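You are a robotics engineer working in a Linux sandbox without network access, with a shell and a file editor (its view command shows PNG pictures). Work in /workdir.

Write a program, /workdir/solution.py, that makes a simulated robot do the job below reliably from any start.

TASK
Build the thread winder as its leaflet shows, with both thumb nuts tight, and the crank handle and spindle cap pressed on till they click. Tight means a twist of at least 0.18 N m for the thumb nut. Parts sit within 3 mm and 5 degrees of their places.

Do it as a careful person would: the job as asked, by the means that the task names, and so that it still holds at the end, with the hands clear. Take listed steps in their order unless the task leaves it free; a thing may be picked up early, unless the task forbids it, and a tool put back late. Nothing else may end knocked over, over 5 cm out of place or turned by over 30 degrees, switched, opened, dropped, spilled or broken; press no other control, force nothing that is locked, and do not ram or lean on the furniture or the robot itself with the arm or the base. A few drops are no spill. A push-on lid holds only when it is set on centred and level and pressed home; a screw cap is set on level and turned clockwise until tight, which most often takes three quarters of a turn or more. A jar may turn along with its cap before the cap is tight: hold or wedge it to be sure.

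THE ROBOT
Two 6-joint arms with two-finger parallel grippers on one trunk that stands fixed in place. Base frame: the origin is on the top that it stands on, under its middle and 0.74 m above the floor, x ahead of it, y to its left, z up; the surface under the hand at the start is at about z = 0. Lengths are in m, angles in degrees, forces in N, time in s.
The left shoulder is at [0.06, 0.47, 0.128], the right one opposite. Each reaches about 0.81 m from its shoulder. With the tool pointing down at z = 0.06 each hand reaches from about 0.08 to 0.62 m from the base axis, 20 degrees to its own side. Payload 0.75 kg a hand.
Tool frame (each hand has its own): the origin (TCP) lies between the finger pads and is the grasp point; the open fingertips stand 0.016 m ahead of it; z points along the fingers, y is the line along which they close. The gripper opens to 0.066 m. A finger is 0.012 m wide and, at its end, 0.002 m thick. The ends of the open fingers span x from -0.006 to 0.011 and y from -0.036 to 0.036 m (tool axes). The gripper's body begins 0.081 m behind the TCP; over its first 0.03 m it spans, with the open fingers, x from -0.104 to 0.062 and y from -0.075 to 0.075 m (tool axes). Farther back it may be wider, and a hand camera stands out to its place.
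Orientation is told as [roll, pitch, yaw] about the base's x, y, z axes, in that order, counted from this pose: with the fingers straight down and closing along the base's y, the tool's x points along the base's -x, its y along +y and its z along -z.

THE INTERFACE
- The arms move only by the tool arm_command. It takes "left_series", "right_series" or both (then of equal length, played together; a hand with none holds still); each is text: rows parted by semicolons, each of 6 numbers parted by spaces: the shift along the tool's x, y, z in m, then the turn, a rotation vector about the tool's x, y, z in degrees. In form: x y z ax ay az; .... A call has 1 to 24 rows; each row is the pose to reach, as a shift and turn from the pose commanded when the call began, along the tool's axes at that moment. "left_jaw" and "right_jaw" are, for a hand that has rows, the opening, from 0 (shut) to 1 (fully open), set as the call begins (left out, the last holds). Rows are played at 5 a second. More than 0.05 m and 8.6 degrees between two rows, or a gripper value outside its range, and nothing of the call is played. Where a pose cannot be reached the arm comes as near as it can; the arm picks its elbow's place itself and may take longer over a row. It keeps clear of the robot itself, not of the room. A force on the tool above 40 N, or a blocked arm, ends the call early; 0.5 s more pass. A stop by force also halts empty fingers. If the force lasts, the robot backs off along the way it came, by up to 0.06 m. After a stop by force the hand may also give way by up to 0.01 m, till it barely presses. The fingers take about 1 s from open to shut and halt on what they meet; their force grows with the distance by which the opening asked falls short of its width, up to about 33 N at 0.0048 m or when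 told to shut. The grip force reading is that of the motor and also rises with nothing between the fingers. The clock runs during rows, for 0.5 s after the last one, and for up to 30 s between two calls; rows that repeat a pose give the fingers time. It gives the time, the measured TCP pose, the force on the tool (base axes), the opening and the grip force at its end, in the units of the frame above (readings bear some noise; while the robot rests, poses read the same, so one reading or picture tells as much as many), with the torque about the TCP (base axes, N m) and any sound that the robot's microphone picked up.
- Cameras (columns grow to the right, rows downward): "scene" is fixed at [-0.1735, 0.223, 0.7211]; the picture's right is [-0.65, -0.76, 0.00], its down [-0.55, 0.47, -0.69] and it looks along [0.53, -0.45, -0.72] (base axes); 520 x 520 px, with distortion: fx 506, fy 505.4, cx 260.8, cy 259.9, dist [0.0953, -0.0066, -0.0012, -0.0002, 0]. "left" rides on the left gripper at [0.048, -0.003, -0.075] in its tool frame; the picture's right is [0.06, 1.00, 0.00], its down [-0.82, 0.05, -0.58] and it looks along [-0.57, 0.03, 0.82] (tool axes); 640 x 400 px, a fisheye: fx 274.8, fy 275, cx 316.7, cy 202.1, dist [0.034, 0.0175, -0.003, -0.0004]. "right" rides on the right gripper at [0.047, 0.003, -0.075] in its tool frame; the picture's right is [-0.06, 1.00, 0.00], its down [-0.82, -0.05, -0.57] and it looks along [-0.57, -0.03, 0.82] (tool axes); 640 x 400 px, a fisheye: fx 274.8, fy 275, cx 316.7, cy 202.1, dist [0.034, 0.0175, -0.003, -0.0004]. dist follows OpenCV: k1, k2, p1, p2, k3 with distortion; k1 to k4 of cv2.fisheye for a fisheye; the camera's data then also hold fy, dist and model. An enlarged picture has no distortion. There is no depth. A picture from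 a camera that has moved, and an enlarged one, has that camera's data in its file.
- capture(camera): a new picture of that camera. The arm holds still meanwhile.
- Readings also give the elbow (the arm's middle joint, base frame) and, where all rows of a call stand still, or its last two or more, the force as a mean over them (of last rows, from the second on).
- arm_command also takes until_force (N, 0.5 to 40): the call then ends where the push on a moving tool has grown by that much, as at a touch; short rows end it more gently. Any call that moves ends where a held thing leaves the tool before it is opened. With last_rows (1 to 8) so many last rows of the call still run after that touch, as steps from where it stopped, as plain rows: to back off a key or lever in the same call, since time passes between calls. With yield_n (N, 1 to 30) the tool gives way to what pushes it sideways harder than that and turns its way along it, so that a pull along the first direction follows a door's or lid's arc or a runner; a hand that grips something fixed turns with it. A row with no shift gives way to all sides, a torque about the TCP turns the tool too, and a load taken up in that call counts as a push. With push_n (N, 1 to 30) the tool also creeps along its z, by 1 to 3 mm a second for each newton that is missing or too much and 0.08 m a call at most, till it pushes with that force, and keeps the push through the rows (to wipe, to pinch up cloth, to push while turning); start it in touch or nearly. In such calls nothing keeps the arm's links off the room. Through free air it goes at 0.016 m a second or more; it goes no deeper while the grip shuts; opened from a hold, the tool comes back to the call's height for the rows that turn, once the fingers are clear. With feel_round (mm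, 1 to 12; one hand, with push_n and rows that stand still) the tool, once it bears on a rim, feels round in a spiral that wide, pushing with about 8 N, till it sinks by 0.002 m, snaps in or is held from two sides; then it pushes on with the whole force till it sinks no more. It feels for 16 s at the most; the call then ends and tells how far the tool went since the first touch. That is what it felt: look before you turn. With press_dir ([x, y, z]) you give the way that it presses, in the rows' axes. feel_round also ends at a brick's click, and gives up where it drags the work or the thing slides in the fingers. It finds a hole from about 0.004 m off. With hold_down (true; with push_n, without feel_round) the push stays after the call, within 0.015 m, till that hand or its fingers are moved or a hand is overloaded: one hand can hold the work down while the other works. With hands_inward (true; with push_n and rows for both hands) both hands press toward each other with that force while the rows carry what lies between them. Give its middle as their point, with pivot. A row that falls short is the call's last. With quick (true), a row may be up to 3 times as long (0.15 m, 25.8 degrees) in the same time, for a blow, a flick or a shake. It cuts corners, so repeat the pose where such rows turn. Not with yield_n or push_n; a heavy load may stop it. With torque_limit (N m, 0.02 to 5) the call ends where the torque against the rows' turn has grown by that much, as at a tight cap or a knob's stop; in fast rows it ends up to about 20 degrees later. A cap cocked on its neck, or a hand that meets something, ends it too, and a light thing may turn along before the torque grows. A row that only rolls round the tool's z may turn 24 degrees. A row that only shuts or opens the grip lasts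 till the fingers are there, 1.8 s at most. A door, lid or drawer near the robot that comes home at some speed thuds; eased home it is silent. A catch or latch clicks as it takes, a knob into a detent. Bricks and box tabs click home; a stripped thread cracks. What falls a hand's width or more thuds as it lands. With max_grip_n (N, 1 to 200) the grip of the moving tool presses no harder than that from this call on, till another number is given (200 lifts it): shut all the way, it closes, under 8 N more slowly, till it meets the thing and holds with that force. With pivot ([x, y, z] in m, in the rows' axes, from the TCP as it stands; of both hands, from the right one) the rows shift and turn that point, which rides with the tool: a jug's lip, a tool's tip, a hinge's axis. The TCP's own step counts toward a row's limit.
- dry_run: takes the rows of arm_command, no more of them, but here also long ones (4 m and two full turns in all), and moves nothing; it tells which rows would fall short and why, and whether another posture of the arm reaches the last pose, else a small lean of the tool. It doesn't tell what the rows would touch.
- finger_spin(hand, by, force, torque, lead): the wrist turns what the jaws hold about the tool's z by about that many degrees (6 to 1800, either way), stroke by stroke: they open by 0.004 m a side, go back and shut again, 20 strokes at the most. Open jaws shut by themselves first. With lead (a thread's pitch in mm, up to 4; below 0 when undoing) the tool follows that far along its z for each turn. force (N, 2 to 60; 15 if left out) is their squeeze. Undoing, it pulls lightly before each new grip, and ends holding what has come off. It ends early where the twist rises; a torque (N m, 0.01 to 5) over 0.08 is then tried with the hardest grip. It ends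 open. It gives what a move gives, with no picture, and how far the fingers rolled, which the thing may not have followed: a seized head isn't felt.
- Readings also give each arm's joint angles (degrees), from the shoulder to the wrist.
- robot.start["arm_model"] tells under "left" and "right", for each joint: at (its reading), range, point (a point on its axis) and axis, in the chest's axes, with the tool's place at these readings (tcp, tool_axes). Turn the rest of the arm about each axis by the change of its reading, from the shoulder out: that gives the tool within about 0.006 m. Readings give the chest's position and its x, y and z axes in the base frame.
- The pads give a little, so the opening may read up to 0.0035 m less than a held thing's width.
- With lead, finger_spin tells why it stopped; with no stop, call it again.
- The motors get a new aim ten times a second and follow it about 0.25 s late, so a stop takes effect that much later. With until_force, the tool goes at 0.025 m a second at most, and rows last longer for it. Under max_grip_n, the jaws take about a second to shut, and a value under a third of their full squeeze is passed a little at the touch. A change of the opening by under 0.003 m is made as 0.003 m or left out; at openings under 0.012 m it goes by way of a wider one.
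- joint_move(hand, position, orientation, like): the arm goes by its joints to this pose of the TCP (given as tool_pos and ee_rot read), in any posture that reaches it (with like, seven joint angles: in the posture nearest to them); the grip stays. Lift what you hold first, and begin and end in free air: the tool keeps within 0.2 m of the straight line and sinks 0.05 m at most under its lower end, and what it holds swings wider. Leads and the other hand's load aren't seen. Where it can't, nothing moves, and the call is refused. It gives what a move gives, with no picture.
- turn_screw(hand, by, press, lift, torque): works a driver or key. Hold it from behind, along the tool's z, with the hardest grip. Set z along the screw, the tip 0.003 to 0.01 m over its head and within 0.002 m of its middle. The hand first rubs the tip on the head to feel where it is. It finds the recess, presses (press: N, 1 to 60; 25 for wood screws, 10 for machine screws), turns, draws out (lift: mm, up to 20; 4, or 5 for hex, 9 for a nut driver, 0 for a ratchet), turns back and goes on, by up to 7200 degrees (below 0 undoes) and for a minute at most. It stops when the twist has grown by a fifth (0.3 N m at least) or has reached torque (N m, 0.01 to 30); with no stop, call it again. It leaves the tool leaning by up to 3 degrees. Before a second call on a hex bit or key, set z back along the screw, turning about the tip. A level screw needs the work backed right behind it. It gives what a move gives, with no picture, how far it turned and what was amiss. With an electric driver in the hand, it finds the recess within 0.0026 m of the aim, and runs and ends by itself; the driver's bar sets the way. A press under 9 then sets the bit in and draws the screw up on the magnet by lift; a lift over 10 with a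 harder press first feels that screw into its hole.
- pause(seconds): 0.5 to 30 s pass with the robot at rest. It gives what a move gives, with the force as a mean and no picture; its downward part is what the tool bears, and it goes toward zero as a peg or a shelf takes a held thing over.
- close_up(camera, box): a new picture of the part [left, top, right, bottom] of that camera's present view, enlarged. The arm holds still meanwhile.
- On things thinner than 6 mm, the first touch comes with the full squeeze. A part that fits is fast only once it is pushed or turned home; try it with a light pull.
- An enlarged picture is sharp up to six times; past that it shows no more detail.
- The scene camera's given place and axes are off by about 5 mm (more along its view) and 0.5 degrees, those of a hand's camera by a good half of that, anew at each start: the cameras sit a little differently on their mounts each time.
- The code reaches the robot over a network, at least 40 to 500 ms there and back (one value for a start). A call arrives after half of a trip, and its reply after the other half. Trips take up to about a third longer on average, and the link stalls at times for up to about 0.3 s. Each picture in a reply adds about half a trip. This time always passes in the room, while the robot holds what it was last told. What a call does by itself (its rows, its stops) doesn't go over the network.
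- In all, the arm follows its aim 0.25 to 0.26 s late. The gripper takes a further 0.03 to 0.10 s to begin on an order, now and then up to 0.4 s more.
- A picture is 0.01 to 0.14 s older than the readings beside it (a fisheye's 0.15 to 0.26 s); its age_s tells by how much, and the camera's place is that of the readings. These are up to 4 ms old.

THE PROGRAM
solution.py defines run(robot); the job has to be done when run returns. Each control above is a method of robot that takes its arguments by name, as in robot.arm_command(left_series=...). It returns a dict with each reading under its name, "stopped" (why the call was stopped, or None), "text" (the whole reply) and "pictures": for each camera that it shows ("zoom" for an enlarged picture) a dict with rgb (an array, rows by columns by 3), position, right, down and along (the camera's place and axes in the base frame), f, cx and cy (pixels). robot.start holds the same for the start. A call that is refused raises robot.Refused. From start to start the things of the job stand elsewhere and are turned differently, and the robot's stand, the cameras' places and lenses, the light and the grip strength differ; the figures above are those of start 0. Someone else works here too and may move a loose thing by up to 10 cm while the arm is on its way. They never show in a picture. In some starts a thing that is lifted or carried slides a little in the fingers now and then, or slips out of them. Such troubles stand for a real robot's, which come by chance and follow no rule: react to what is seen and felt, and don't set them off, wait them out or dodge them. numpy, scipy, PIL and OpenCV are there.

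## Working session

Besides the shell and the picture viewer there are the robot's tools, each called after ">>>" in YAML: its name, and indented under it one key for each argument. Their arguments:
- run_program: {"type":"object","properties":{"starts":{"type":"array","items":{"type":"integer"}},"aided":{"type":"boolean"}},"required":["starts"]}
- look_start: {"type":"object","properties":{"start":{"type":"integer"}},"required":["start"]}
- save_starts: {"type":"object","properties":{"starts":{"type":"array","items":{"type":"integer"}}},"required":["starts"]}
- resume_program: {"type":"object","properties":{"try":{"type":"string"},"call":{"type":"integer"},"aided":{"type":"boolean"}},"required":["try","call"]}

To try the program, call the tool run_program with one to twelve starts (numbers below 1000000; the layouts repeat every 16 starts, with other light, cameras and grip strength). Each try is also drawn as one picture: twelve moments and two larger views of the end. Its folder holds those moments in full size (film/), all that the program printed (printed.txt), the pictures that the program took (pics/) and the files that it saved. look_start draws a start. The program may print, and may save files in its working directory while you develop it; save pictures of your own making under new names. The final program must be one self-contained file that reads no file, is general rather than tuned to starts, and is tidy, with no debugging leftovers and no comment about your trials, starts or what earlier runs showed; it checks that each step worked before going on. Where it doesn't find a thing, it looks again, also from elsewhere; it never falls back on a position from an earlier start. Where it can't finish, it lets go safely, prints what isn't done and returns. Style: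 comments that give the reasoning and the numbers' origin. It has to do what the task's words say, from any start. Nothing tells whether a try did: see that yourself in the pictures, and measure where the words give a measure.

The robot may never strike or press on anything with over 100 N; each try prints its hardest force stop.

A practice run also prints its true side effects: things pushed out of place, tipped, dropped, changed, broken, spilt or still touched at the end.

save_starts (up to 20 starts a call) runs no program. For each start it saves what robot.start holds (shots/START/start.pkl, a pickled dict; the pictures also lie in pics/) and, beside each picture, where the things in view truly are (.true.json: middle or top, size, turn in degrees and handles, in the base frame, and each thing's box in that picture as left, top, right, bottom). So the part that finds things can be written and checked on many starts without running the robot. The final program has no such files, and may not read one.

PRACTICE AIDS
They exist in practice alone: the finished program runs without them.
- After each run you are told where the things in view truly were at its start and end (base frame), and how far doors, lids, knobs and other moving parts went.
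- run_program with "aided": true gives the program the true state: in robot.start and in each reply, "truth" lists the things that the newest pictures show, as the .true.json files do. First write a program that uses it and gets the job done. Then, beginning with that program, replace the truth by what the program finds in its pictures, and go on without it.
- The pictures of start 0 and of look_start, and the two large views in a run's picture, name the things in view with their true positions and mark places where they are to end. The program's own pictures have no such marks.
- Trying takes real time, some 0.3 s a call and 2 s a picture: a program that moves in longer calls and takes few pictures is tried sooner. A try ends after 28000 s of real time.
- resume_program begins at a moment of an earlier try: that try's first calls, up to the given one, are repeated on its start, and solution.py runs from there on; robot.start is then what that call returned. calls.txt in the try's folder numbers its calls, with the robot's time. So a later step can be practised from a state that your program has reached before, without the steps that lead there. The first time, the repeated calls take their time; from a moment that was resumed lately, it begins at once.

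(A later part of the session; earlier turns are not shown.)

```bash
cd /workdir; ls; ls runs | tail -30; wc src/*
```

```text
build.py
dev
mont.py
pics
runs
shots
show.sh
solution.py
src
start0
046_start108
046_start109
046_start110
046_start111
046_start93
046_start99
047_start102
047_start112
047_start113
047_start114
047_start115
047_start116
047_start117
047_start118
047_start119
047_start120
047_start121
047_start99
048_start116
048_start122
048_start123
048_start124
048_start125
048_start126
048_start127
048_start128
048_start129
048_start130
048_start131
048_start82
  118   502  3473 src/a_geometry.py
  272  2018 14292 src/b_shapes.py
  162  1109  8703 src/c_vision.py
  119  1030  7206 src/d_finder.py
   93   555  4510 src/e_arm.py
  176  1086  9209 src/f_hand.py
  121   914  6343 src/g_plan.py
  588  3799 31377 src/h_build.py
   19    61   702 src/i_run.py
 1668 11074 85815 total
```

```bash
cd /workdir; cat src/h_build.py src/i_run.py
```

```text
# ---------------------------------------------------------------- the job

class Place:
    """Where a part goes: on which host, where its underside ends and first meets the pin, and at what turn.

    snug is where it first fits closely; proud is how far it stays over its seat until it is fastened.
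    """

    def __init__(self, name, host, xy, seat, entry, yaw=None, snug=None, proud=0.0):
        self.kind, self.host, self.xy, self.seat, self.entry = KINDS[name], host, xy, seat, entry
        self.snug, self.proud = snug or entry, proud
        self.yaw = None if yaw is None else yaw * DEG
        self.thing, self.end = None, self.yaw or 0.0  # the part, once it is on or over its pin, and its turn
        self.sits, self.clicked, self.turned = False, False, 0
        self.highest = proud + 5  # seen from above, a seated part measures up to 3.5 too high


def on_pin(name, seat, yaw=None, pin=None, proud=0.0):
    x, y, _, tip = PINS[pin or name]
    return Place(name, "base", (x, y), seat, tip, yaw, proud=proud)


def leaflet_steps():
    """The gears' turns put a tooth of the white gear into a gap on either side."""
    return [on_pin("red gear", 17.8, 7.5), on_pin("green gear", 17.8, 15), on_pin("white gear", 17.8, 0),
            on_pin("sleeve", 16, pin="stud A"), on_pin("sleeve", 16, pin="stud B"),
            Place("bridge", "base", (-39.55, 0.35), 33.1, 116.8, 0, snug=58.8),
            on_pin("thumb nut", 40.6, pin="stud A", proud=5.6), on_pin("thumb nut", 40.6, pin="stud B", proud=5.6),
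            Place("core", "green gear", (0, 0), 26, 99), Place("crank", "red gear", (0, 0), 41, 52, 0, proud=2.0),
            Place("cap", "green gear", (0, 0), 89.5, 99, proud=2.0),
            on_pin("tension disc", 16), on_pin("tension disc", 25), on_pin("thread guide", 16, 0), on_pin("spool", 16)]


NUDGES = [(0, 0, 0), (0, 0, 0), (1, 0, 1), (-1, 0, -1), (0, 1, 1), (0, -1, -1)]
FINGERS, WIDE = [190, 90, 450, 350], [140, 0, 500, 360]  # parts of the picture: the fingers, and all that is sharp
# From this height the open fingers leave a strip of table free that is 210 wide; the strips cover the arm's reach.
LOOKOUTS = [(270, -220, 270, 15), (330, -220, 250, -10), (270, -35, 235, 10), (270, -420, 270, 15), (280, -560, 270, 10)]
# Turned and shifted, so that the fingers and the tall parts hide other places.
MORE_LOOKOUTS = [(280, -520, 260, 10, -50), (300, -360, 260, 10, 50), (300, -140, 260, 10, -50), (250, -60, 250, 0, 50)]


class Builder:
    def __init__(self, robot):
        self.hand, self.things = Hand(robot), []
        self.held = None  # the thing in the fingers; with it go its grasp, its pose in the tool and its home
        self.grasp = self.hold = self.home = None

    def named(self, name):
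        return [thing for thing in self.things if thing.kind.name == name]

    @property
    def base(self):
        return self.named("base")[0]

    def others(self, thing=None):
        return [other for other in self.things if other is not thing and other is not self.held]

    def seat(self, place, yaw):
        """The part's pose in its place; the yaw counts from the base's x."""
        host = self.named(place.host)[0].pose
        return host @ flat(*place.xy, place.seat, yaw - yaw_of(inv(self.base.pose) @ host))

    # ---- looking

    def screens(self, thing, views):
        """The solids that may stand between the camera and the thing."""
        points = thing.bulk()[::3, :3]
        return [solid for other in self.things if other is not thing for solid in other.solids()
                if any(hidden(points, view.pose[:3, 3], solid, 6).any() for view in views)]

    def fit(self, thing, views, doubt, least=0.45, guesses=()):
        """The thing's pose. A true fit matches 0.6 to 0.9 of the edges; with less, it is sought more widely."""
        screens, best = self.screens(thing, views), Fit(None)
        for pose, wider in [(thing.pose, 1), (thing.pose, 4)] + [(guess, 2) for guess in guesses]:
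            fit = locate(thing.kind.shape, pose, views, doubt * wider, screens, tries=1 + wider)
            if fit.share > best.share + 0.1:
                best = fit
                log("    fit", thing.kind.name, wider, "share %.2f n %d" % (fit.share, fit.count), "moved", vec(inv(thing.pose) @ fit.pose), "sd", np.sqrt(np.diag(inv(fit.information / 8 + np.diag(doubt ** -2)))) / np.repeat([1, DEG], 3))  # dev
            if best.share > 0.6:
                break
        snap(thing.kind.name, views, [(thing.kind.shape, thing.pose if best.pose is None else best.pose, screens)])  # dev
        if best.share < least:
            raise Trouble(f"the {thing.kind.name} is not where it should be")
        return best.pose

    def measure(self, thing, views, doubt, least):
        """Fits the thing at any turn; of the turns that look alike, the one nearest to its old turn is kept."""
        kind, before = thing.kind, thing.pose
        if 0 < kind.period < 2 * np.pi:
            thing.pose = identify(kind, before, views, self.screens(thing, views), doubt[0], 0.5).pose
        pose = self.fit(thing, views, doubt, least)
        turn = yaw_of(inv(before) @ pose)
        thing.pose = pose @ flat(yaw=(wrap(turn, kind.period) if kind.period else 0) - turn)

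    def shift_base(self, pose):
        change = pose @ inv(self.base.pose)
        for thing in self.things:
            if thing.fitted:
                thing.pose = change @ thing.pose

    def find_base(self, views, shift, tilt):
        """The best fit at the likeliest patches; glare can take the base's colour away."""
        kind = KINDS["base"]
        found = patches(kind, views, 0.25)[:2] + patches(kind, views, 0.25, any_colour=True)[:1]
        fits = [identify(kind, pose, views, (), shift, tilt) for _, pose in found]
        log("  base", np.array([f.share for f in fits]))  # dev
        return max(fits, key=lambda fit: fit.share, default=Fit(None))

    def find_mount(self):
        """The camera sits up to 12 mm off its stated place; the fingers, whose shape is known, tell where."""
        hand, calibration = self.hand, self.hand.calibration
        for lookout in LOOKOUTS:
            hand.swing(posed(*lookout))
            view = hand.look(FINGERS)[0]
            view.pose, view.fingers = calibration.mount, []
            fit = locate(finger_shape(hand.gap), np.eye(4), [view], spread(4.5, 0.7, 0.7), enough=0.9, tries=5)
            log("  fingers", fit.share, vec(fit.pose))  # dev
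            if fit.share > 0.82:  # a true fit matches over 0.93 of the edges, a false one under 0.7
                calibration.mount = calibration.finger_mount = inv(fit.pose) @ calibration.mount
                return
        raise Trouble("the hand's camera does not show the fingers")

    def calibrate(self):
        """Finds the base, and calibrates the arm on views of it from all sides."""
        hand, calibration = self.hand, self.hand.calibration
        self.find_mount()
        for lookout in LOOKOUTS + MORE_LOOKOUTS:
            hand.swing(posed(*lookout))
            views = hand.look(None)
            fit = self.find_base(views, 8, 3)
            if fit.share > 0.63:  # a true fit matches over 0.75, one with the ends swapped under 0.56
                break
        else:
            raise Trouble("the base is nowhere to be seen")
        calibration.bases.append(fit.pose)
        calibration.add(hand.read, views[0].pose, fit)
        x, y = calibration.bases[-1][:2, 3]
        for lookout in ((x - 20, y, 150), (x, y + 50, 150, 0, -90), (x, y - 50, 150, 0, 90), (x, y + 60, 150, 20, -60),
                        (x + 20, y - 200, 270, 15)):
            hand.swing(posed(*lookout))
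            views = hand.look(None)
            fit = locate(KINDS["base"].shape, calibration.bases[-1], views, spread(6, 2, 2), tries=4)
            log("  calib share %.2f" % fit.share, vec(inv(calibration.bases[-1]) @ fit.pose))  # dev
            if fit.share > 0.55:
                calibration.add(hand.read, views[0].pose, fit)
        if len(calibration.sightings) < 4:
            raise Trouble("too few views of the base could be used")
        self.things = [Thing(KINDS["base"], calibration.bases[-1], True)]
        log("  offsets", calibration.offsets / DEG, "mount", vec(inv(calibration.finger_mount) @ calibration.mount))  # dev

    def survey(self, thorough=False):
        """Finds the base and all loose things anew; what is missing is sought from further lookouts, then by shape alone."""
        hand, views = self.hand, []
        for lookouts in [LOOKOUTS + MORE_LOOKOUTS] if thorough else [LOOKOUTS, MORE_LOOKOUTS]:
            for pose in [posed(*lookout) for lookout in lookouts]:
                if hand.reach(pose) is not None:
                    self.travel(pose, 66, 150 * (hand.pose[2, 3] < 200))
                    views += hand.look(WIDE)
            try:
                self.shift_base(self.fit(self.base, views, spread(2, 0.1, 1, 1)))
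            except Trouble:
                fit = self.find_base(views, 2.5, 0.3)
                if fit.share > 0.35:
                    self.shift_base(fit.pose)
            self.things = recognise(views, [thing for thing in self.things if thing.fitted or not thing.kind.count])
            missing = [kind.name for kind in KINDS.values() if len(self.named(kind.name)) < kind.count]
            log("  survey: missing", missing, [(t.kind.name, *t.pose[:2, 3].round().tolist()) for t in self.things if not t.fitted])  # dev
            if not missing:
                return
        self.things = recognise(views, self.things, any_colour=True)

    # ---- moving

    def load(self):
        return [moved(solid, self.hold) for solid in self.held.kind.shape.solids] if self.held else []

    def check_hold(self):
        slidelog(self)  # dev
        if self.held and self.hand.gap < self.grasp.grip.width - 5:
            lost, self.held = self.held, None
            self.things.remove(lost)
            raise Trouble(f"the {lost.kind.name} slipped out of the fingers")

    def travel(self, goal, gap=None, rise=0):
        """Takes the tool to the pose, over whatever is in the way."""
        hand = self.hand
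        joints = hand.reach(goal)
        if joints is None:
            raise Trouble("a pose is out of reach")
        if not hand.aim_known:
            hand.swing(hand.kinematics.forward(hand.aim)[0])
        way = route(hand, Room(hand, self.others(), max(hand.gap, gap or 0), self.load()), joints, rise)
        # The arm trails its aim; a corner that is given twice is not cut.
        arrived = hand.follow([way[0], way[0], way[1], way[1], way[2]], **({"right_jaw": gap / 66} if gap else {}))
        self.check_hold()
        if not arrived:
            raise Trouble("the arm was stopped on its way")

    # ---- taking a part

    def choose(self, thing, place):
        """The grasp, and the part's turn in its place, that leave the most room at both ends."""
        kind, others = thing.kind, self.others(thing)
        best = (-50, None, None)
        for rank, grip in enumerate(kind.grips):
            taking, leaving = Room(self.hand, others, grip.opening), Room(self.hand, others, grip.width + 8)
            turns = np.arange(0, 2 * np.pi, grip.across)
            ends = turns if place.yaw is None else place.yaw + np.arange(0, 2 * np.pi, kind.period)
            if place.thing:  # on its pin it is turned no farther than it has to be
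                now = yaw_of(inv(self.base.pose) @ thing.pose)
                ends = [min(ends, key=lambda end: abs(wrap(end - now)))]
            for pitch in (0, 8, -8, 15, -15, 22, -22, 30, -30, 38, -38, 45):
                cost, known = 0.25 * abs(pitch) + 7 * rank, {}
                if best[0] > 13 - cost:
                    break
                for turn in turns:
                    grasp = Grasp(kind, grip, turn, pitch * DEG)
                    first = grasp.ease(taking, thing.pose, 0)
                    for end in ends if first - cost > best[0] - 1 else ():
                        key = round(wrap(turn + end) / (5 * DEG))
                        if key not in known:
                            known[key] = grasp.ease(leaving, self.seat(place, end), place.entry - place.seat + 14)
                        score = min(first, known[key]) + 0.05 * (first + known[key] - 28) - cost
                        if score > best[0]:
                            best = (score, grasp, end)
                            note = (rank, pitch, turn / DEG, end / DEG, first, known[key])  # dev
        if best[1] is None:
            raise Trouble(f"the {kind.name} is out of reach")
        log("  choose", kind.name, "score %.1f" % best[0], "grip,pitch,turn,end,src,dst", np.array(note), "at", thing.pose[:3, 3])  # dev
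        self.note = note  # dev
        return best[1:]

    def approach(self, thing, place):
        """Hovers over the part and measures it; if it lies otherwise than was thought, the grasp is chosen anew."""
        hand, kind = self.hand, thing.kind
        for _ in range(3):
            grasp, end = self.choose(thing, place)
            planned = thing.pose @ grasp.tool
            self.travel(backed(planned, grasp.hover), grasp.grip.opening)
            views = hand.look(hand.box(thing.bulk()[:, :3]))
            self.measure(thing, views, spread(3, 0.5, 3 * bool(kind.period), 2), 0.5)
            change = untwist(inv(planned) @ thing.pose @ grasp.tool)
            if norm(change[:3]) < 7 and norm(change[3:]) < 8 * DEG:
                break
        return grasp, end

    def close_on(self, thing, grasp):
        """Shuts the fingers on the part and gives its pose in the tool."""
        hand, goal = self.hand, thing.pose @ grasp.tool
        hand.line(backed(goal, grasp.hover))
        if hand.settle(goal, [(0, 0, 10)], 1.0, 8) > 3:
            raise Trouble(f"the fingers do not get at the {thing.kind.name}")
        hand.jaws(0)
        log("  gripped", hand.gap, hand.reply["right_grasp_force"])  # dev
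        if abs(hand.gap - grasp.grip.width + 1.2) > 3:  # the pads give by 1.2
            raise Trouble(f"the fingers missed the {thing.kind.name}")
        hold = inv(hand.pose) @ thing.pose
        hold[1, 3] -= apply(hold, (grasp.grip.x, 0, 0))[1]  # the fingers have centred it
        return hold

    def let_go(self, gap, back):
        """Opens the fingers and draws them back along the tool, as far as the arm reaches."""
        hand = self.hand
        hand.jaws(gap)
        for pose in [backed(hand.pose, by) for by in np.linspace(back, 0, 6, False)]:
            if hand.reach(pose, hand.joints, DEG / 2) is not None:
                hand.line(pose)
                return

    def pick(self, thing, grasp, lift):
        hand, kind = self.hand, thing.kind
        self.hold = self.close_on(thing, grasp)
        self.held, self.grasp = thing, grasp
        if not thing.fitted:
            self.home = thing.pose
        if kind.name == "bridge" and not thing.fitted and thing.pose[2, 3] > 5 and not self.named("rest"):
< truncated lines 277-312 >
...f choices[-1][0] == min(c[0] for c in choices): note = shift  # dev
        log("    vantage", len(choices), "cost %.2f" % min(c[0] for c in choices), note)  # dev
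        return min(choices, key=lambda choice: choice[0])[1]

    def measure_hold(self, views):
        """The part may have slid along the pads, or swung about them."""
        hand, thing = self.hand, self.held
        thing.pose, pads = hand.pose @ self.hold, hand.pose @ flat(PAD, 0, 10)
        slides = sorted(corners([0], (0, -12, 12, -24, 24, -36, 36), (0, 4, 8, 12, 16, 20, 24, -4)), key=lambda s: abs(s[1]) / 2 + abs(s[2]))
        guesses = [pads @ frame(rot([0, swing * DEG, 0]), (0, 0, slide)) @ inv(pads) @ thing.pose for _, swing, slide in slides[1:]]
        thing.pose = self.fit(thing, views, spread(1, 1.5, 3 * bool(thing.kind.period), 0.8), 0.45, guesses)
        self.hold = inv(hand.pose) @ thing.pose

    def has_slid(self):
        """Whether the part has moved in the fingers; if not, the pose that was measured without load stands."""
        hand, before = self.hand, self.hold
        self.held.pose = hand.pose @ before
        self.measure_hold(hand.look(hand.box(self.held.bulk()[:, :3])))
        pads = flat(PAD, 0, 10)
        change = inv(pads) @ self.hold @ inv(before) @ pads
        log("    slid?", self.held.kind.name, vec(change))  # dev
        if norm(change[:3, 3]) > 1.8 or tilt_of(change) > 6 * DEG:
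            return True
        self.hold = before
        return False

    def sight(self, place, end, tried):
        """Measures the part in the fingers and its place, from a little beside that."""
        hand, thing, host = self.hand, self.held, self.named(place.host)[0]
        entry = lifted(self.seat(place, end), place.entry - place.seat)
        tried.append(self.vantage(lifted(entry, 14) @ inv(self.hold), host, entry, tried))
        self.travel(tried[-1])
        thing.pose = hand.pose @ self.hold
        views = hand.look(None, hand.box(np.r_[thing.bulk()[:, :3], [entry[:3, 3]]]))
        self.check_hold()
        self.measure_hold(views[1:])
        self.shift_base(self.fit(self.base, views, spread(2, 0.3, 0.7, 1.5)))
        if host is not self.base:
            host.pose = self.fit(host, views, spread(0.3, 0.7, 2, 0.2), 0.3)

    def insert(self, place, end):
        """Lowers the part in short steps; where it is held up, it is lifted a little and tried a bit aside.

        Every move lands about 0.6 mm off and the pins' chamfers catch 1.5 mm, so now and then one misses.
        Each mm that the tool lags behind presses with about 3 N, and from 12 N on the fingers may slide.
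        """
        hand, name = self.hand, place.kind.name
        seat, until = self.seat(place, end), place.proud - 2
        points = apply(self.hold, [(-100, 0, 0), (100, 0, 0)] if name == "bridge" else [(0, 0, 0)])
        turn = {"bridge": 0.4, "white gear": 3}.get(name, 0) * DEG
        top = height = place.snug - place.seat
        hand.line(lifted(seat, place.entry - place.seat + 12) @ inv(self.hold))
        for x, y, yaw in NUDGES:
            def goal(level):
                return seat @ flat(x, y, level, yaw * turn) @ inv(self.hold)

            free, height = height >= top - 1, height + 3
            hand.settle(goal(height), points, 0.55, 5 if free else 0, free)
            while True:
                height = max(height - 4.5, until)
                hand.line(goal(height), learn=False)
                self.check_hold()
                now = (inv(seat) @ hand.pose @ self.hold)[:3, 3]
                log("    down %.1f" % height, vec(inv(seat) @ hand.pose @ self.hold))  # dev
                aside = now[2] > top - 1 and np.hypot(*(now[:2] - (x, y))) > 2.2
                lag = now[2] - height if now[2] > until + 4.5 else 0
                if lag > 3 and self.has_slid():
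                    return False
                if lag > 3.8 or aside:
                    break
                if height == until:
                    return True
            height = now[2]
        return False

    def draw_off(self, place):
        self.hand.line(lifted(self.seat(place, place.end), place.entry - place.seat + 12) @ inv(self.hold))
        place.thing = None

    def release(self):
        self.held.pose, self.held = self.hand.pose @ self.hold, None
        self.let_go(self.grasp.grip.width + 10, self.grasp.hover)

    def is_down(self, place, end):
        """Whether the part itself went down, and not only the fingers along it."""
        hand, thing = self.hand, self.held
        thing.pose = hand.pose @ self.hold
        self.measure_hold(hand.look(hand.box(thing.bulk()[:, :3])))
        off = inv(self.seat(place, end)) @ thing.pose
        log("  down", vec(off))  # dev
        return off[2, 3] < place.proud + 4

    def inspect(self, place):
        """Measures the part on its pin from where the hand is; gives how far it is over its seat."""
        thing, kind = place.thing, place.kind
        views = self.hand.look(None, self.hand.box(thing.bulk()[:, :3]))
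        self.shift_base(self.fit(self.base, views, spread(2, 0.3, 0.7, 1.5)))
        seat = self.seat(place, yaw_of(inv(self.base.pose) @ thing.pose))
        thing.pose = lifted(seat, (inv(seat) @ thing.pose)[2, 3])
        self.measure(thing, views[1:], spread(0.7, 1, 3 * bool(kind.period), 3), 0.4)
        log("  placed", kind.name, vec(inv(self.seat(place, place.end)) @ thing.pose))  # dev
        off = (inv(seat) @ thing.pose)[:3, 3]
        if off[2] < -4.5 or np.hypot(*off[:2]) > 6:  # the fit has found something else
            raise Trouble(f"the {kind.name} is not on its pin")
        return off[2]

    def set(self, place):
        """Fetches a part and lets it down into its place; one that sits badly there is taken up again."""
        hand, name = self.hand, place.kind.name
        loose = [thing for thing in self.named(name) if not thing.fitted]
        if not (place.thing or loose):
            raise Trouble(f"no {name} is to be seen")
        thing = place.thing or min(loose, key=lambda other: other.pose[0, 3])
        grasp, end = self.approach(thing, place)
        if place.thing and self.inspect(place) < place.highest:
            return
        over = (inv(self.seat(place, end)) @ thing.pose)[2, 3]
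        lift, place.thing = place.entry - place.seat - over + 12 if place.thing else 20, None
        self.pick(thing, grasp, lift)
        tried = []
        for _ in range(4):
            self.sight(place, end, tried)
            place.thing, place.end = thing, end
            if self.insert(place, end) and self.is_down(place, end):
                break
            self.draw_off(place)
        else:
            raise Trouble(f"the {name} does not go on")
        self.release()
        thing.fitted = True
        if self.inspect(place) > place.highest:
            raise Trouble(f"the {name} does not sit right")

    def align(self, place):
        """Turns the part on its pin until it points within 2.5 degrees of the way that the leaflet shows."""
        hand, thing = self.hand, place.thing
        for _ in range(4):
            if abs(wrap(yaw_of(inv(self.seat(place, place.yaw)) @ thing.pose), thing.kind.period)) < 2.5 * DEG:
                return
            grasp, end = self.approach(thing, place)
            self.inspect(place)
            hold = self.close_on(thing, grasp)
            hand.settle(self.seat(place, end) @ inv(hold), [(0, 0, 10)], 0.7, 2, False)
            self.let_go(grasp.grip.width + 10, grasp.hover)
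            thing.pose = self.seat(place, end)
            self.inspect(place)
        raise Trouble(f"the {thing.kind.name} does not point the right way")

    # ---- fastening

    def stroke(self, nut):
        """The tool's poses on the nut, in clockwise steps of 6 degrees, through the longest free stroke."""
        hand, grip = self.hand, nut.kind.grips[0]
        room, rolls = Room(hand, self.others(nut), grip.width + 8), []
        for yaw in np.arange(0, 360, 6) * DEG:
            tool = flat(*nut.pose[:3, 3] - 0.5 * UP) @ Grasp(nut.kind, grip, yaw, 0).tool
            joints = hand.reach(tool)
            if joints is not None and room.at(joints, nut.pose[2, 3] + 4) > 3:
                rolls.append((joints[5], tool))
        rolls.sort(key=lambda roll: roll[0])
        runs = np.split(np.arange(len(rolls)), np.flatnonzero(np.diff([roll for roll, _ in rolls]) > 9 * DEG) + 1)
        run = max(runs, key=len)
        log("  stroke runs", [(round(rolls[r[0]][0] / DEG), round(rolls[r[-1]][0] / DEG)) for r in runs if len(r)])  # dev
        if len(run) < 4:
            raise Trouble("there is no room to turn a thumb nut")
        return [rolls[i][1] for i in run[max(len(run) - 20, 0) // 2:][:20]]

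    def tighten(self, place):
        """Turns the nut stroke by stroke, at the end in single steps, until its twist has risen enough.

        Seated, it stiffens by 0.066 N m a step. When the last five readings lie 0.15 over the wrist's
        friction on average, the last one is near 0.28 N m; the fingers would slip from 0.38 on.
        """
        hand, nut, wide = self.hand, place.thing, place.kind.grips[0].width + 8
        nut.pose = self.seat(place, 0)
        stroke, twists, pads = self.stroke(nut), [], [(0, 0, 10)]
        self.travel(lifted(stroke[0], 30), wide)
        while len(twists) < 200:
            level = max(place.proud - place.turned / 360, 0)  # the pitch is 1 mm
            start, poses = lifted(stroke[0], level), [lifted(tool, level - 0.3) for tool in stroke[1:]]
            if twists:
                hand.roll([lifted(tool, level) for tool in stroke[-2::-1]], wide)
            if hand.error(start, pads) > 1.5 and hand.settle(start, pads, 0.9, 3) > 4:
                raise Trouble("the fingers do not get round a thumb nut")
            # It needs six turns; whole strokes end well before that.
            steps = [poses] if place.turned + 6 * len(poses) < 5.3 * 360 else [[pose] for pose in poses]
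            for step in steps:
                if not hand.roll(step, 0 if step is steps[0] else None) or abs(hand.gap - wide + 9) > 3:
                    raise Trouble("the fingers lost a thumb nut")
                place.turned += 6 * len(step)
                twists.append(hand.twist)
                log("    twist %d %.2f gap %.1f" % (place.turned, hand.twist, hand.gap), vec(inv(step[-1]) @ hand.pose))  # dev
                if len(twists) > 9 and np.mean(twists[-5:]) > np.median(twists) + 0.15:
                    log("  tight", place.turned)  # dev
                    return self.let_go(wide, 45)
        raise Trouble("a thumb nut does not get tight")

    def press_home(self, place, clicks):
        """Presses on the part's top with the shut fingertips, harder and harder, until it clicks.

        The cap takes about 5 N and may have clicked while it was set on; the crank takes 10 to 12 N.
        """
        hand, room = self.hand, Room(self.hand, self.others(), 0)
        top = flat(*apply(self.seat(place, place.end), (0, 0, 15.2)))
        tools = [top @ posed(0, 0, 0, 0, yaw) @ flat(-5.5, 0, -16) for yaw in range(0, 360, 15)]
        tool = max(tools, key=lambda tool: room.ease(top[2, 3] + 2, tool, lifted(tool, 20)))
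        self.travel(lifted(tool, 15), 0.01)
        hand.settle(lifted(tool, 3), [(5.5, 0, 16)], 0.8)
        for force in (0, 6, 10, 14, 18, 22):
            going = hand.press(tool, force)
            log("    press", force, vec(inv(tool) @ hand.pose), hand.reply["right_contact_force"], extra(hand.reply))  # dev
            if force and hand.clicks > clicks or not going:
                break
        hand.press(tool, 0)
        hand.line(lifted(tool, 45), right_jaw=0.6)
        if hand.clicks == clicks:
            raise Trouble(f"the {place.kind.name} does not click")

    # ---- the whole job

    def put_back(self, place):
        """Sets what the fingers hold down where it came from."""
        if place.thing:
            self.draw_off(place)
        goal = self.home @ inv(self.hold)
        self.travel(lifted(goal, 20))
        self.hand.settle(lifted(goal, 5), [(0, 0, 10)], 1.5, 2)
        self.hand.line(lifted(goal, -0.5), learn=False)
        self.release()

    def recover(self, place):
        """Gets the hand empty and clear, and takes stock.

        A part that was lost over its pin, or that is not on the table, is sought on the pin.
        """
        hand, kind = self.hand, place.kind
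        if self.held:
            self.put_back(place)
        elif hand.pose[2, 3] < 150:
            self.let_go(hand.gap + 10, 45)
        if place.sits:
            return self.survey()
        stuck, place.thing = place.thing, None
        self.things = self.others(stuck)
        lost = stuck and not stuck.fitted
        if not lost:
            self.survey(True)
        if lost or len(self.named(kind.name)) < kind.count:
            seated = Thing(kind, lifted(self.seat(place, place.end), place.proud), True)
            place.thing = stuck if stuck and not lost else seated
            self.things.append(place.thing)

    def mount(self, place):
        name, clicks = place.kind.name, self.hand.clicks
        for attempt in range(5):
            try:
                if attempt:
                    self.recover(place)
                self.hand.forget_aim()
                if not place.sits:
                    self.set(place)
                    place.sits = True
                if name == "thumb nut":
                    self.tighten(place)
                    if self.inspect(place) > 4.2:  # screwed down it measures about 1.3, just set on about 7
                        raise Trouble("a thumb nut is stiff before it is down")
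                if name in ("crank", "cap") and not place.clicked:
                    self.press_home(place, clicks)
                    place.clicked = True
                    self.inspect(place)
                if name in ("crank", "thread guide"):
                    self.align(place)
                return
            except (Trouble, self.hand.robot.Refused) as trouble:
                print(f"{name}: {trouble}")
                log("  TROUBLE", place.kind.name, trouble, "call", self.hand.robot.n)  # dev
        raise Trouble(f"the {name} could not be mounted")


def run(robot):
    builder, places, done = Builder(robot), leaflet_steps(), 0
    try:
        robot.joint_move(hand="left", position=[0.2, 0.4, 0.28], orientation=[0, 0, 0])
        builder.calibrate()
        builder.survey()
        for place in places:
            builder.mount(place)
            done += 1
    except (Trouble, robot.Refused) as trouble:
        print(f"Stopped: {trouble}. Not done: {', '.join(place.kind.name for place in places[done:])}.")
    try:
        if builder.held:
            builder.put_back(places[done])
        builder.travel(posed(*LOOKOUTS[0]), 66, 150)
    except (Trouble, robot.Refused) as trouble:
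        print(f"The hand may not be clear: {trouble}.")
```

```bash
cd /workdir; sed -n 270,316p src/h_build.py; cat src/d_finder.py src/g_plan.py
```

```text
    def pick(self, thing, grasp, lift):
        hand, kind = self.hand, thing.kind
        self.hold = self.close_on(thing, grasp)
        self.held, self.grasp = thing, grasp
        if not thing.fitted:
            self.home = thing.pose
        if kind.name == "bridge" and not thing.fitted and thing.pose[2, 3] > 5 and not self.named("rest"):
            self.things.append(Thing(KINDS["rest"], thing.pose))
        thing.fitted = False
        slidelog(self)  # dev
        away = hand.reach(lifted(hand.pose, lift), hand.joints)
        hand.line(backed(hand.pose, 25) if away is None else lifted(hand.pose, lift))
        self.check_hold()

    # ---- setting it in its place

    def vantage(self, above, host, entry, tried):
        """A free pose near the one above the place, from which the host's edges fix its entry best.

        The same view would repeat the same error, so poses that were tried come last.
        """
        hand, room = self.hand, Room(self.hand, self.others(), self.hand.gap, self.load())
        start, choices = hand.reach(above), [(9.0, above)]
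        if start is None:
            raise Trouble("the place is out of reach")
        axes = rot([0, 0, yaw_of(above @ frame(DOWN))])
        own = finger_shape(hand.gap).solids + self.load()
        around = [solid for thing in self.others(host) if thing.fitted for solid in thing.solids()]
        lever, least = carried(host.pose, entry), min(10, room.at(start) - 1)
        note = None  # dev
        for shift in corners((0, 14, 28, 45), (0, -25, 25), (0, 22, 50)):
            pose = frame(at=axes @ shift) @ above
            joints = hand.reach(pose, start)
            if joints is None or min(room.at(step) for step in np.linspace(joints, start, 3, False)) < least:
                continue
            hand.lens.pose = pose @ hand.calibration.mount
            points, _, normals = outline(hand.lens, host.kind.shape, host.pose, [moved(solid, pose) for solid in own] + around)
            moves = sensitivity(hand.lens, host.pose, points, normals)
            doubt = lever @ inv(moves.T @ moves / 12 + np.diag(spread(2, 0.5, 1, 1.5) ** -2)) @ lever.T
            # The readings drift by about 0.4 mm over 100 mm of the way back.
            stale = sum(norm((pose - other)[:3, 3]) < 20 for other in tried)
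            choices.append((np.sqrt(doubt[0, 0] + doubt[1, 1]) + 0.004 * norm(shift) + 0.4 * stale, pose))
            if choices[-1][0] == min(c[0] for c in choices): note = shift  # dev
        log("    vantage", len(choices), "cost %.2f" % min(c[0] for c in choices), note)  # dev
        return min(choices, key=lambda choice: choice[0])[1]

    def measure_hold(self, views):
# ---------------------------------------------------------------- finding things

CELL = 2.0  # of the top view in which colour patches are sought
TABLE = np.dstack(np.meshgrid(np.arange(-20, 640, CELL), np.arange(-720, 260, CELL), indexing="ij"))
# Farther from the right shoulder nothing can be grasped; what lies there belongs to other work.
IN_REACH = np.linalg.norm(TABLE - (60, -470), axis=2) < 745


def colours(view):
    """Masks (1 or -1) by colour, from the logarithms of red and blue over green, counted from the table's wood.

    So counted, grey things have about (-0.15, 0.2) unless they are overexposed, and yellow ones
    a sum under -0.3 even in full sun. Under "any" stands the tint itself.
    """
    if "colours" not in view.cache:
        light = np.log(cv2.GaussianBlur(view.rgb.astype(np.float32), (0, 0), 0.7) + 8)
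        tint = np.dstack([light[..., 0] - light[..., 1], light[..., 2] - light[..., 1], light.mean(2)])
        wood = tint[(abs(tint - (0.15, -0.25, 5)) < (0.14, 0.15, 1)).all(2)]
        red, blue, bright = np.moveaxis(tint - (np.median(wood, axis=0) if len(wood) else (0.11, -0.19, 5)), 2, 0)
        grey = (red - blue < -0.22) & (abs(red + blue - 0.05) < 0.15)
        masks = {"blue": (red < -0.24) & (blue > 0.22), "red": (red > 0.3) & (blue > 0.05),
                 "green": (red < -0.35) & (blue < 0.05), "yellow": (red + blue < -0.2) & (red - blue > -0.1),
                 "pale": grey & (bright > -0.15) | (view.rgb.min(2) > 235), "black": grey & (bright < -0.4)}
        view.cache["colours"] = {name: np.float32(2 * mask - 1) for name, mask in masks.items()}
        view.cache["colours"]["any"] = np.float32(np.dstack([red, blue, bright / 2]))
    return view.cache["colours"]


def top_view(views, colour, height):
    """The colour's mask in the plane at that height, from above; 0 where no view shows it."""
    plane, total, weights = np.dstack([TABLE, np.full(TABLE.shape[:2], height)]), 0, 1e-3
    for view in views:
        if "free" not in view.cache:
            coarse = np.dstack(np.meshgrid(*[np.arange(0, n, 4) + 1.5 for n in view.size])).reshape(-1, 2)
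            far = apply(view.pose, 150 * unit(np.c_[(coarse - view.centre) / view.focal, np.ones(len(coarse))]))
            free = ~np.any([hidden(far, view.pose[:3, 3], solid, 1.0) for solid in view.fingers], axis=0)
            view.cache["free"] = cv2.resize(free.reshape(view.size[1] // 4, -1).astype(np.float32), tuple(view.size))
        pixels = view.project(plane)
        # A steep view counts more: less is hidden in it.
        weight = sample(view.cache["free"], pixels) * view.shows(pixels) * unit(view.pose[:3, 3] - plane)[..., 2] ** 6
        total = total + weight[..., None] * np.atleast_3d(sample(colours(view)[colour], pixels))
        weights = weights + weight[..., None]
    return total / weights


def patches(kind, views, least=0.35, any_colour=False):
    """Poses where the views show a patch like the kind's top face, with another colour round it; best first.

    A patch of any colour scores by how much of the tint's spread lies between its face and its rim.
    """
    colour, height, length, width = kind.patch
    plane = top_view(views, "any" if any_colour else colour, height + kind.lies)
    extent = int((np.hypot(length, width) + 10) / CELL)
    grid = CELL * np.dstack(np.meshgrid(*[np.arange(-extent, extent + 1)] * 2, indexing="ij"))
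    yaws = np.arange(0, np.pi, min(0.12, 7 / length)) if length else [0.0]
    if width == 0:  # the leaflet faces the robot, so its foot runs across
        yaws = np.pi / 2 + np.arange(-0.5, 0.5, 0.025)

    def mean(image, *areas):
        kernel = sum(sign * area / area.sum() for sign, area in areas) / 2
        return np.atleast_3d(cv2.filter2D(image, -1, kernel, borderType=cv2.BORDER_CONSTANT))

    scores = []
    for yaw in yaws:
        along, aside = np.moveaxis(grid @ rot([0, 0, yaw])[:2, :2], 2, 0)
        out = np.maximum(abs(along) - length, abs(aside) - width) if length else np.hypot(along, aside) - width
        face, rim = out < -0.5, (out > 2) & (out < 8)
        if width == 0:
            face, rim = [(abs(along) < length) & (abs(aside - middle) < 5) for middle in (-5, 7)]
        step = mean(plane, (1, face), (-1, rim))
        if any_colour:
            variance = mean(plane ** 2, (1, face), (1, rim)) - mean(plane, (1, face), (1, rim)) ** 2
            step = step ** 2 / (variance.sum(2, keepdims=True) + 0.003)
        scores.append(step.sum(2))
    turn, score = np.argmax(scores, axis=0), np.max(scores, axis=0)
    peaks = np.argwhere(IN_REACH & (score > least) & (score == cv2.dilate(score, np.ones((9, 9)))))
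    found = [(score[i, j], flat(*TABLE[i, j], kind.lies, yaws[turn[i, j]] - (np.pi / 2 if width == 0 else 0)))
             for i, j in peaks]
    return sorted(found, key=lambda f: -f[0])


def identify(kind, pose, views, others=(), shift=2.5, tilt=0.3):
    """Fits the kind near a patch; the patch tells nothing of a turn, or only of half a turn."""
    long = kind.patch[2] > 0
    if long:
        turns, yaw = [0] if kind.name == "leaflet" else [0, np.pi], 3
    else:
        # The guide's thin eye draws a fit in only from close by.
        count = int(np.ceil(kind.period / (15 if kind.name == "thread guide" else 45) / DEG - 0.01)) or 1
        turns, yaw = np.arange(count) * kind.period / count, kind.period / count / DEG / 2
    doubt = spread(2 * shift if long else shift, tilt, yaw, 0.6 * shift + 0.4 * kind.lies)
    fits = [locate(kind.shape, pose @ flat(yaw=turn), views, doubt, others, tries=1 + long) for turn in turns]
    return max(fits, key=lambda fit: fit.share)


def recognise(views, things, any_colour=False):
    """The things, and with them what the views show of each kind that is still missing.

    A patch's score and the share of matching edges sum to 1.3 to 1.9 for a part, and seldom to
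    more than 1.2 for what only looks like it. Without the colour's help, nearly all rests on the edges.
    """
    things, (tries, share, total) = list(things), (9, 0.65, 1.05) if any_colour else (4, 0.47, 1.2)
    for kind in KINDS.values():
        wanted, found = kind.count - sum(thing.kind is kind for thing in things), []
        solids = [solid for thing in things for solid in thing.solids()]
        free = [(score, pose) for score, pose in (patches(kind, views, 0.35, any_colour) if wanted > 0 else ())
                if not any(hidden(pose[None, :3, 3] + UP, pose[:3, 3] + 300 * UP, solid, 0)[0] for solid in solids)]
        for score, pose in free[:wanted + tries]:
            fit = identify(kind, pose, views, solids)
            log("    candidate", kind.name, "%.2f %.2f n %d" % (score, fit.share, fit.count), fit.pose[:3, 3])  # dev
            fresh = all(norm((fit.pose - other)[:2, 3]) > kind.patch[3] for _, other in found)
            if fresh and fit.share > share and fit.count > 40 and score + fit.share > total:
                found.append((fit.share + score * (not any_colour), fit.pose))
            if sum(merit > 1.5 for merit, _ in found) >= wanted:
                break
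        things += [Thing(kind, pose) for _, pose in sorted(found, key=lambda f: -f[0])[:wanted]]
    return things


# ---------------------------------------------------------------- planning

PAD = 4.5  # the middle of the pads lies this far off the tool's axis, toward the camera
BODY = [corners((-104, 62), (-75, 75), (-81, -111)),  # as the robot's data give it
        corners((30, 68), (-22, 22), (-62, -100)),  # the camera
        corners((-55, 55), (-55, 55), (-111, -245))]  # the wrist


class Room:
    """Tells how far the gripper, and what it holds, stay from the things, the table and the robot itself.

    The robot's own limits are from dry runs: the first joint stops at 76.7 degrees and the elbow at
    161, a slim outline of the gripper is kept out of an eight-sided block about the arm's foot, and
    the camera's mast stands at the origin.
    """

    MAST = np.array([(0, 0, z, 50) for z in range(0, 400, 15)])

    def __init__(self, hand, things, gap, load=()):
        self.hand, self.bulk = hand, np.concatenate([thing.bulk() for thing in things] + [self.MAST])
        solids = finger_shape(gap).solids + [hull(box) for box in BODY] + list(load)
        self.planes, self.starts = np.concatenate(solids), np.cumsum([0] + [len(solid) for solid in solids[:-1]])
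        self.outline = corners((-25, 31), (-68, 68), [-83]) + corners((-102, -60, 50), (-21, 21), [-81])
        for back in range(0, 91, 15):
            side = gap / 2 - 1 + 0.3 * back
            self.outline += corners((2.8 - 0.36 * back, 2.8 + 0.28 * back), (-side, side), [16 - back])

    def own(self, joints):
        """The robot goes by the aim, not by where the arm truly is."""
        kinematics, aim = self.hand.kinematics, joints - self.hand.calibration.offsets - self.hand.sag
        x, y, z = abs(apply(kinematics.forward(aim)[0], self.outline) - kinematics.points[0] * (1, 1, 0)).T
        foot = np.max([x - 114, y - 103, (x + y) / np.sqrt(2) - 120, z - 92.4], axis=0).min()
        return min(foot, 400 * (76.3 * DEG - aim[0]), 200 * (160.5 * DEG - aim[2]))

    def at(self, joints, floor=-np.inf):
        """What lies wholly under the floor does not count."""
        tool = self.hand.kinematics.forward(joints)[0]
        near = (self.bulk[:, 2] > floor) & (np.hypot(*(self.bulk[:, :2] - tool[:2, 3]).T) < 260)
        points = apply(inv(tool), self.bulk[near, :3])
        distances = np.maximum.reduceat(points @ self.planes[:, :3].T + self.planes[:, 3], self.starts, axis=1)
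        things = (distances.min(1) - self.bulk[near, 3]).min(initial=99)
        return min(things, apply(tool, np.concatenate(BODY))[:, 2].min(), self.own(joints))

    def ease(self, floor, tool, *aways):
        """The room on the straight ways between the poses, up to the 14 mm that are plenty."""
        joints = self.hand.reach(tool)
        ends = [None if joints is None else self.hand.reach(away, joints) for away in aways]
        if any(end is None for end in ends):
            return -99
        steps = [joints] + [step for end in ends for step in np.linspace(end, joints, 3, False)]
        # A wrist near the end of its roll and a nearly straight elbow leave little for corrections.
        roll, elbow = abs(joints[5]) / DEG, min(step[2] for step in steps) / DEG
        strain = 0.005 * roll + 0.1 * max(0, roll - 150) + 0.15 * max(0, 35 - elbow)
        return min(14, *[self.at(step, floor) for step in steps]) - strain


def posed(x, y, z, pitch=0, yaw=0):
    """A pose of the tool, with the angles in degrees."""
    return frame(rot([0, 0, yaw * DEG]) @ rot([0, pitch * DEG, 0]) @ DOWN, (x, y, z))


def lifted(pose, by):
    return flat(z=by) @ pose


def backed(tool, by):
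    return tool @ flat(z=-by)


class Grasp:
    """The tool's pose on a part; a positive pitch leans the body toward the camera's side."""

    def __init__(self, kind, grip, yaw, pitch):
        axes = rot([0, 0, yaw]) @ rot([0, -pitch, 0]) @ DOWN
        depth = np.clip((kind.height - grip.tips) / 2, 3, 8)
        tool = frame(axes, (grip.x, 0, 0) - axes @ (PAD, 0, 16 - depth))
        self.tool = lifted(tool, grip.tips - apply(tool, [(0, 0, 16), (11, 0, 16)])[:, 2].min())
        self.grip, self.hover = grip, max(45, kind.height - grip.tips + 15)

    def ease(self, room, part, rise):
        """The room for coming at the part in that pose along the tool, and for lifting it."""
        tool = part @ self.tool
        return room.ease(part[2, 3] + self.grip.tips - 1, tool, backed(tool, self.hover), *[lifted(tool, rise)][:rise > 0])


def raised(hand, joints, level):
    """The same pose at that height, drawn in toward the shoulder as far as the reach asks."""
    pose = hand.kinematics.forward(joints)[0]
    inward = np.r_[unit((hand.kinematics.points[0] - pose[:3, 3])[:2]), 0]
    for shift in range(0, 240, 12):
        found = hand.reach(frame(at=shift * inward + UP * max(level - pose[2, 3], 0)) @ pose, joints)
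        if found is not None:
            return found
    return joints


def between(a, b, step=2.5 * DEG):
    """Joint angles from a to b; the wrist's joints swing things less than the arm's do."""
    return np.linspace(a, b, int(abs((b - a) * (1, 1, 1, 0.4, 0.4, 0.4)).max() / step) + 2)[1:]


def route(hand, room, goal, least=0):
    """Up, across and down to the goal's joint angles, no higher than it takes to pass with room to spare."""
    start, ways = hand.joints, []
    low = min(hand.kinematics.forward(joints)[0][2, 3] for joints in (start, goal))
    ends = room.at(start), room.at(goal)
    for rise in [r for r in (0, 20, 45, 75, 110, 150) if r >= least]:
        way = [start, raised(hand, start, low + rise), raised(hand, goal, low + rise), goal]
        steps = np.concatenate([between(a, b) for a, b in zip(way[:-1], way[1:])])
        places = np.array([hand.kinematics.forward(joints)[0][:3, 3] for joints in (start, *steps, goal)])
        # 18 mm are wanted on the way, and less only close to an end that has less itself.
        wanted = np.min([0.8 * end + 0.15 * np.linalg.norm(places[1:-1] - place, axis=1)
                         for end, place in zip(ends, places[[0, -1]])], axis=0)
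        ways.append((min(np.array([room.at(joints) for joints in steps]) - np.minimum(wanted, 18)), way))
        if ways[-1][0] >= 0:
            break
    spare, way = max(ways, key=lambda w: w[0])
    log("    route rise", rise, "spare %.1f" % spare, "ends", np.array(ends))  # dev
    return way[1:]
```

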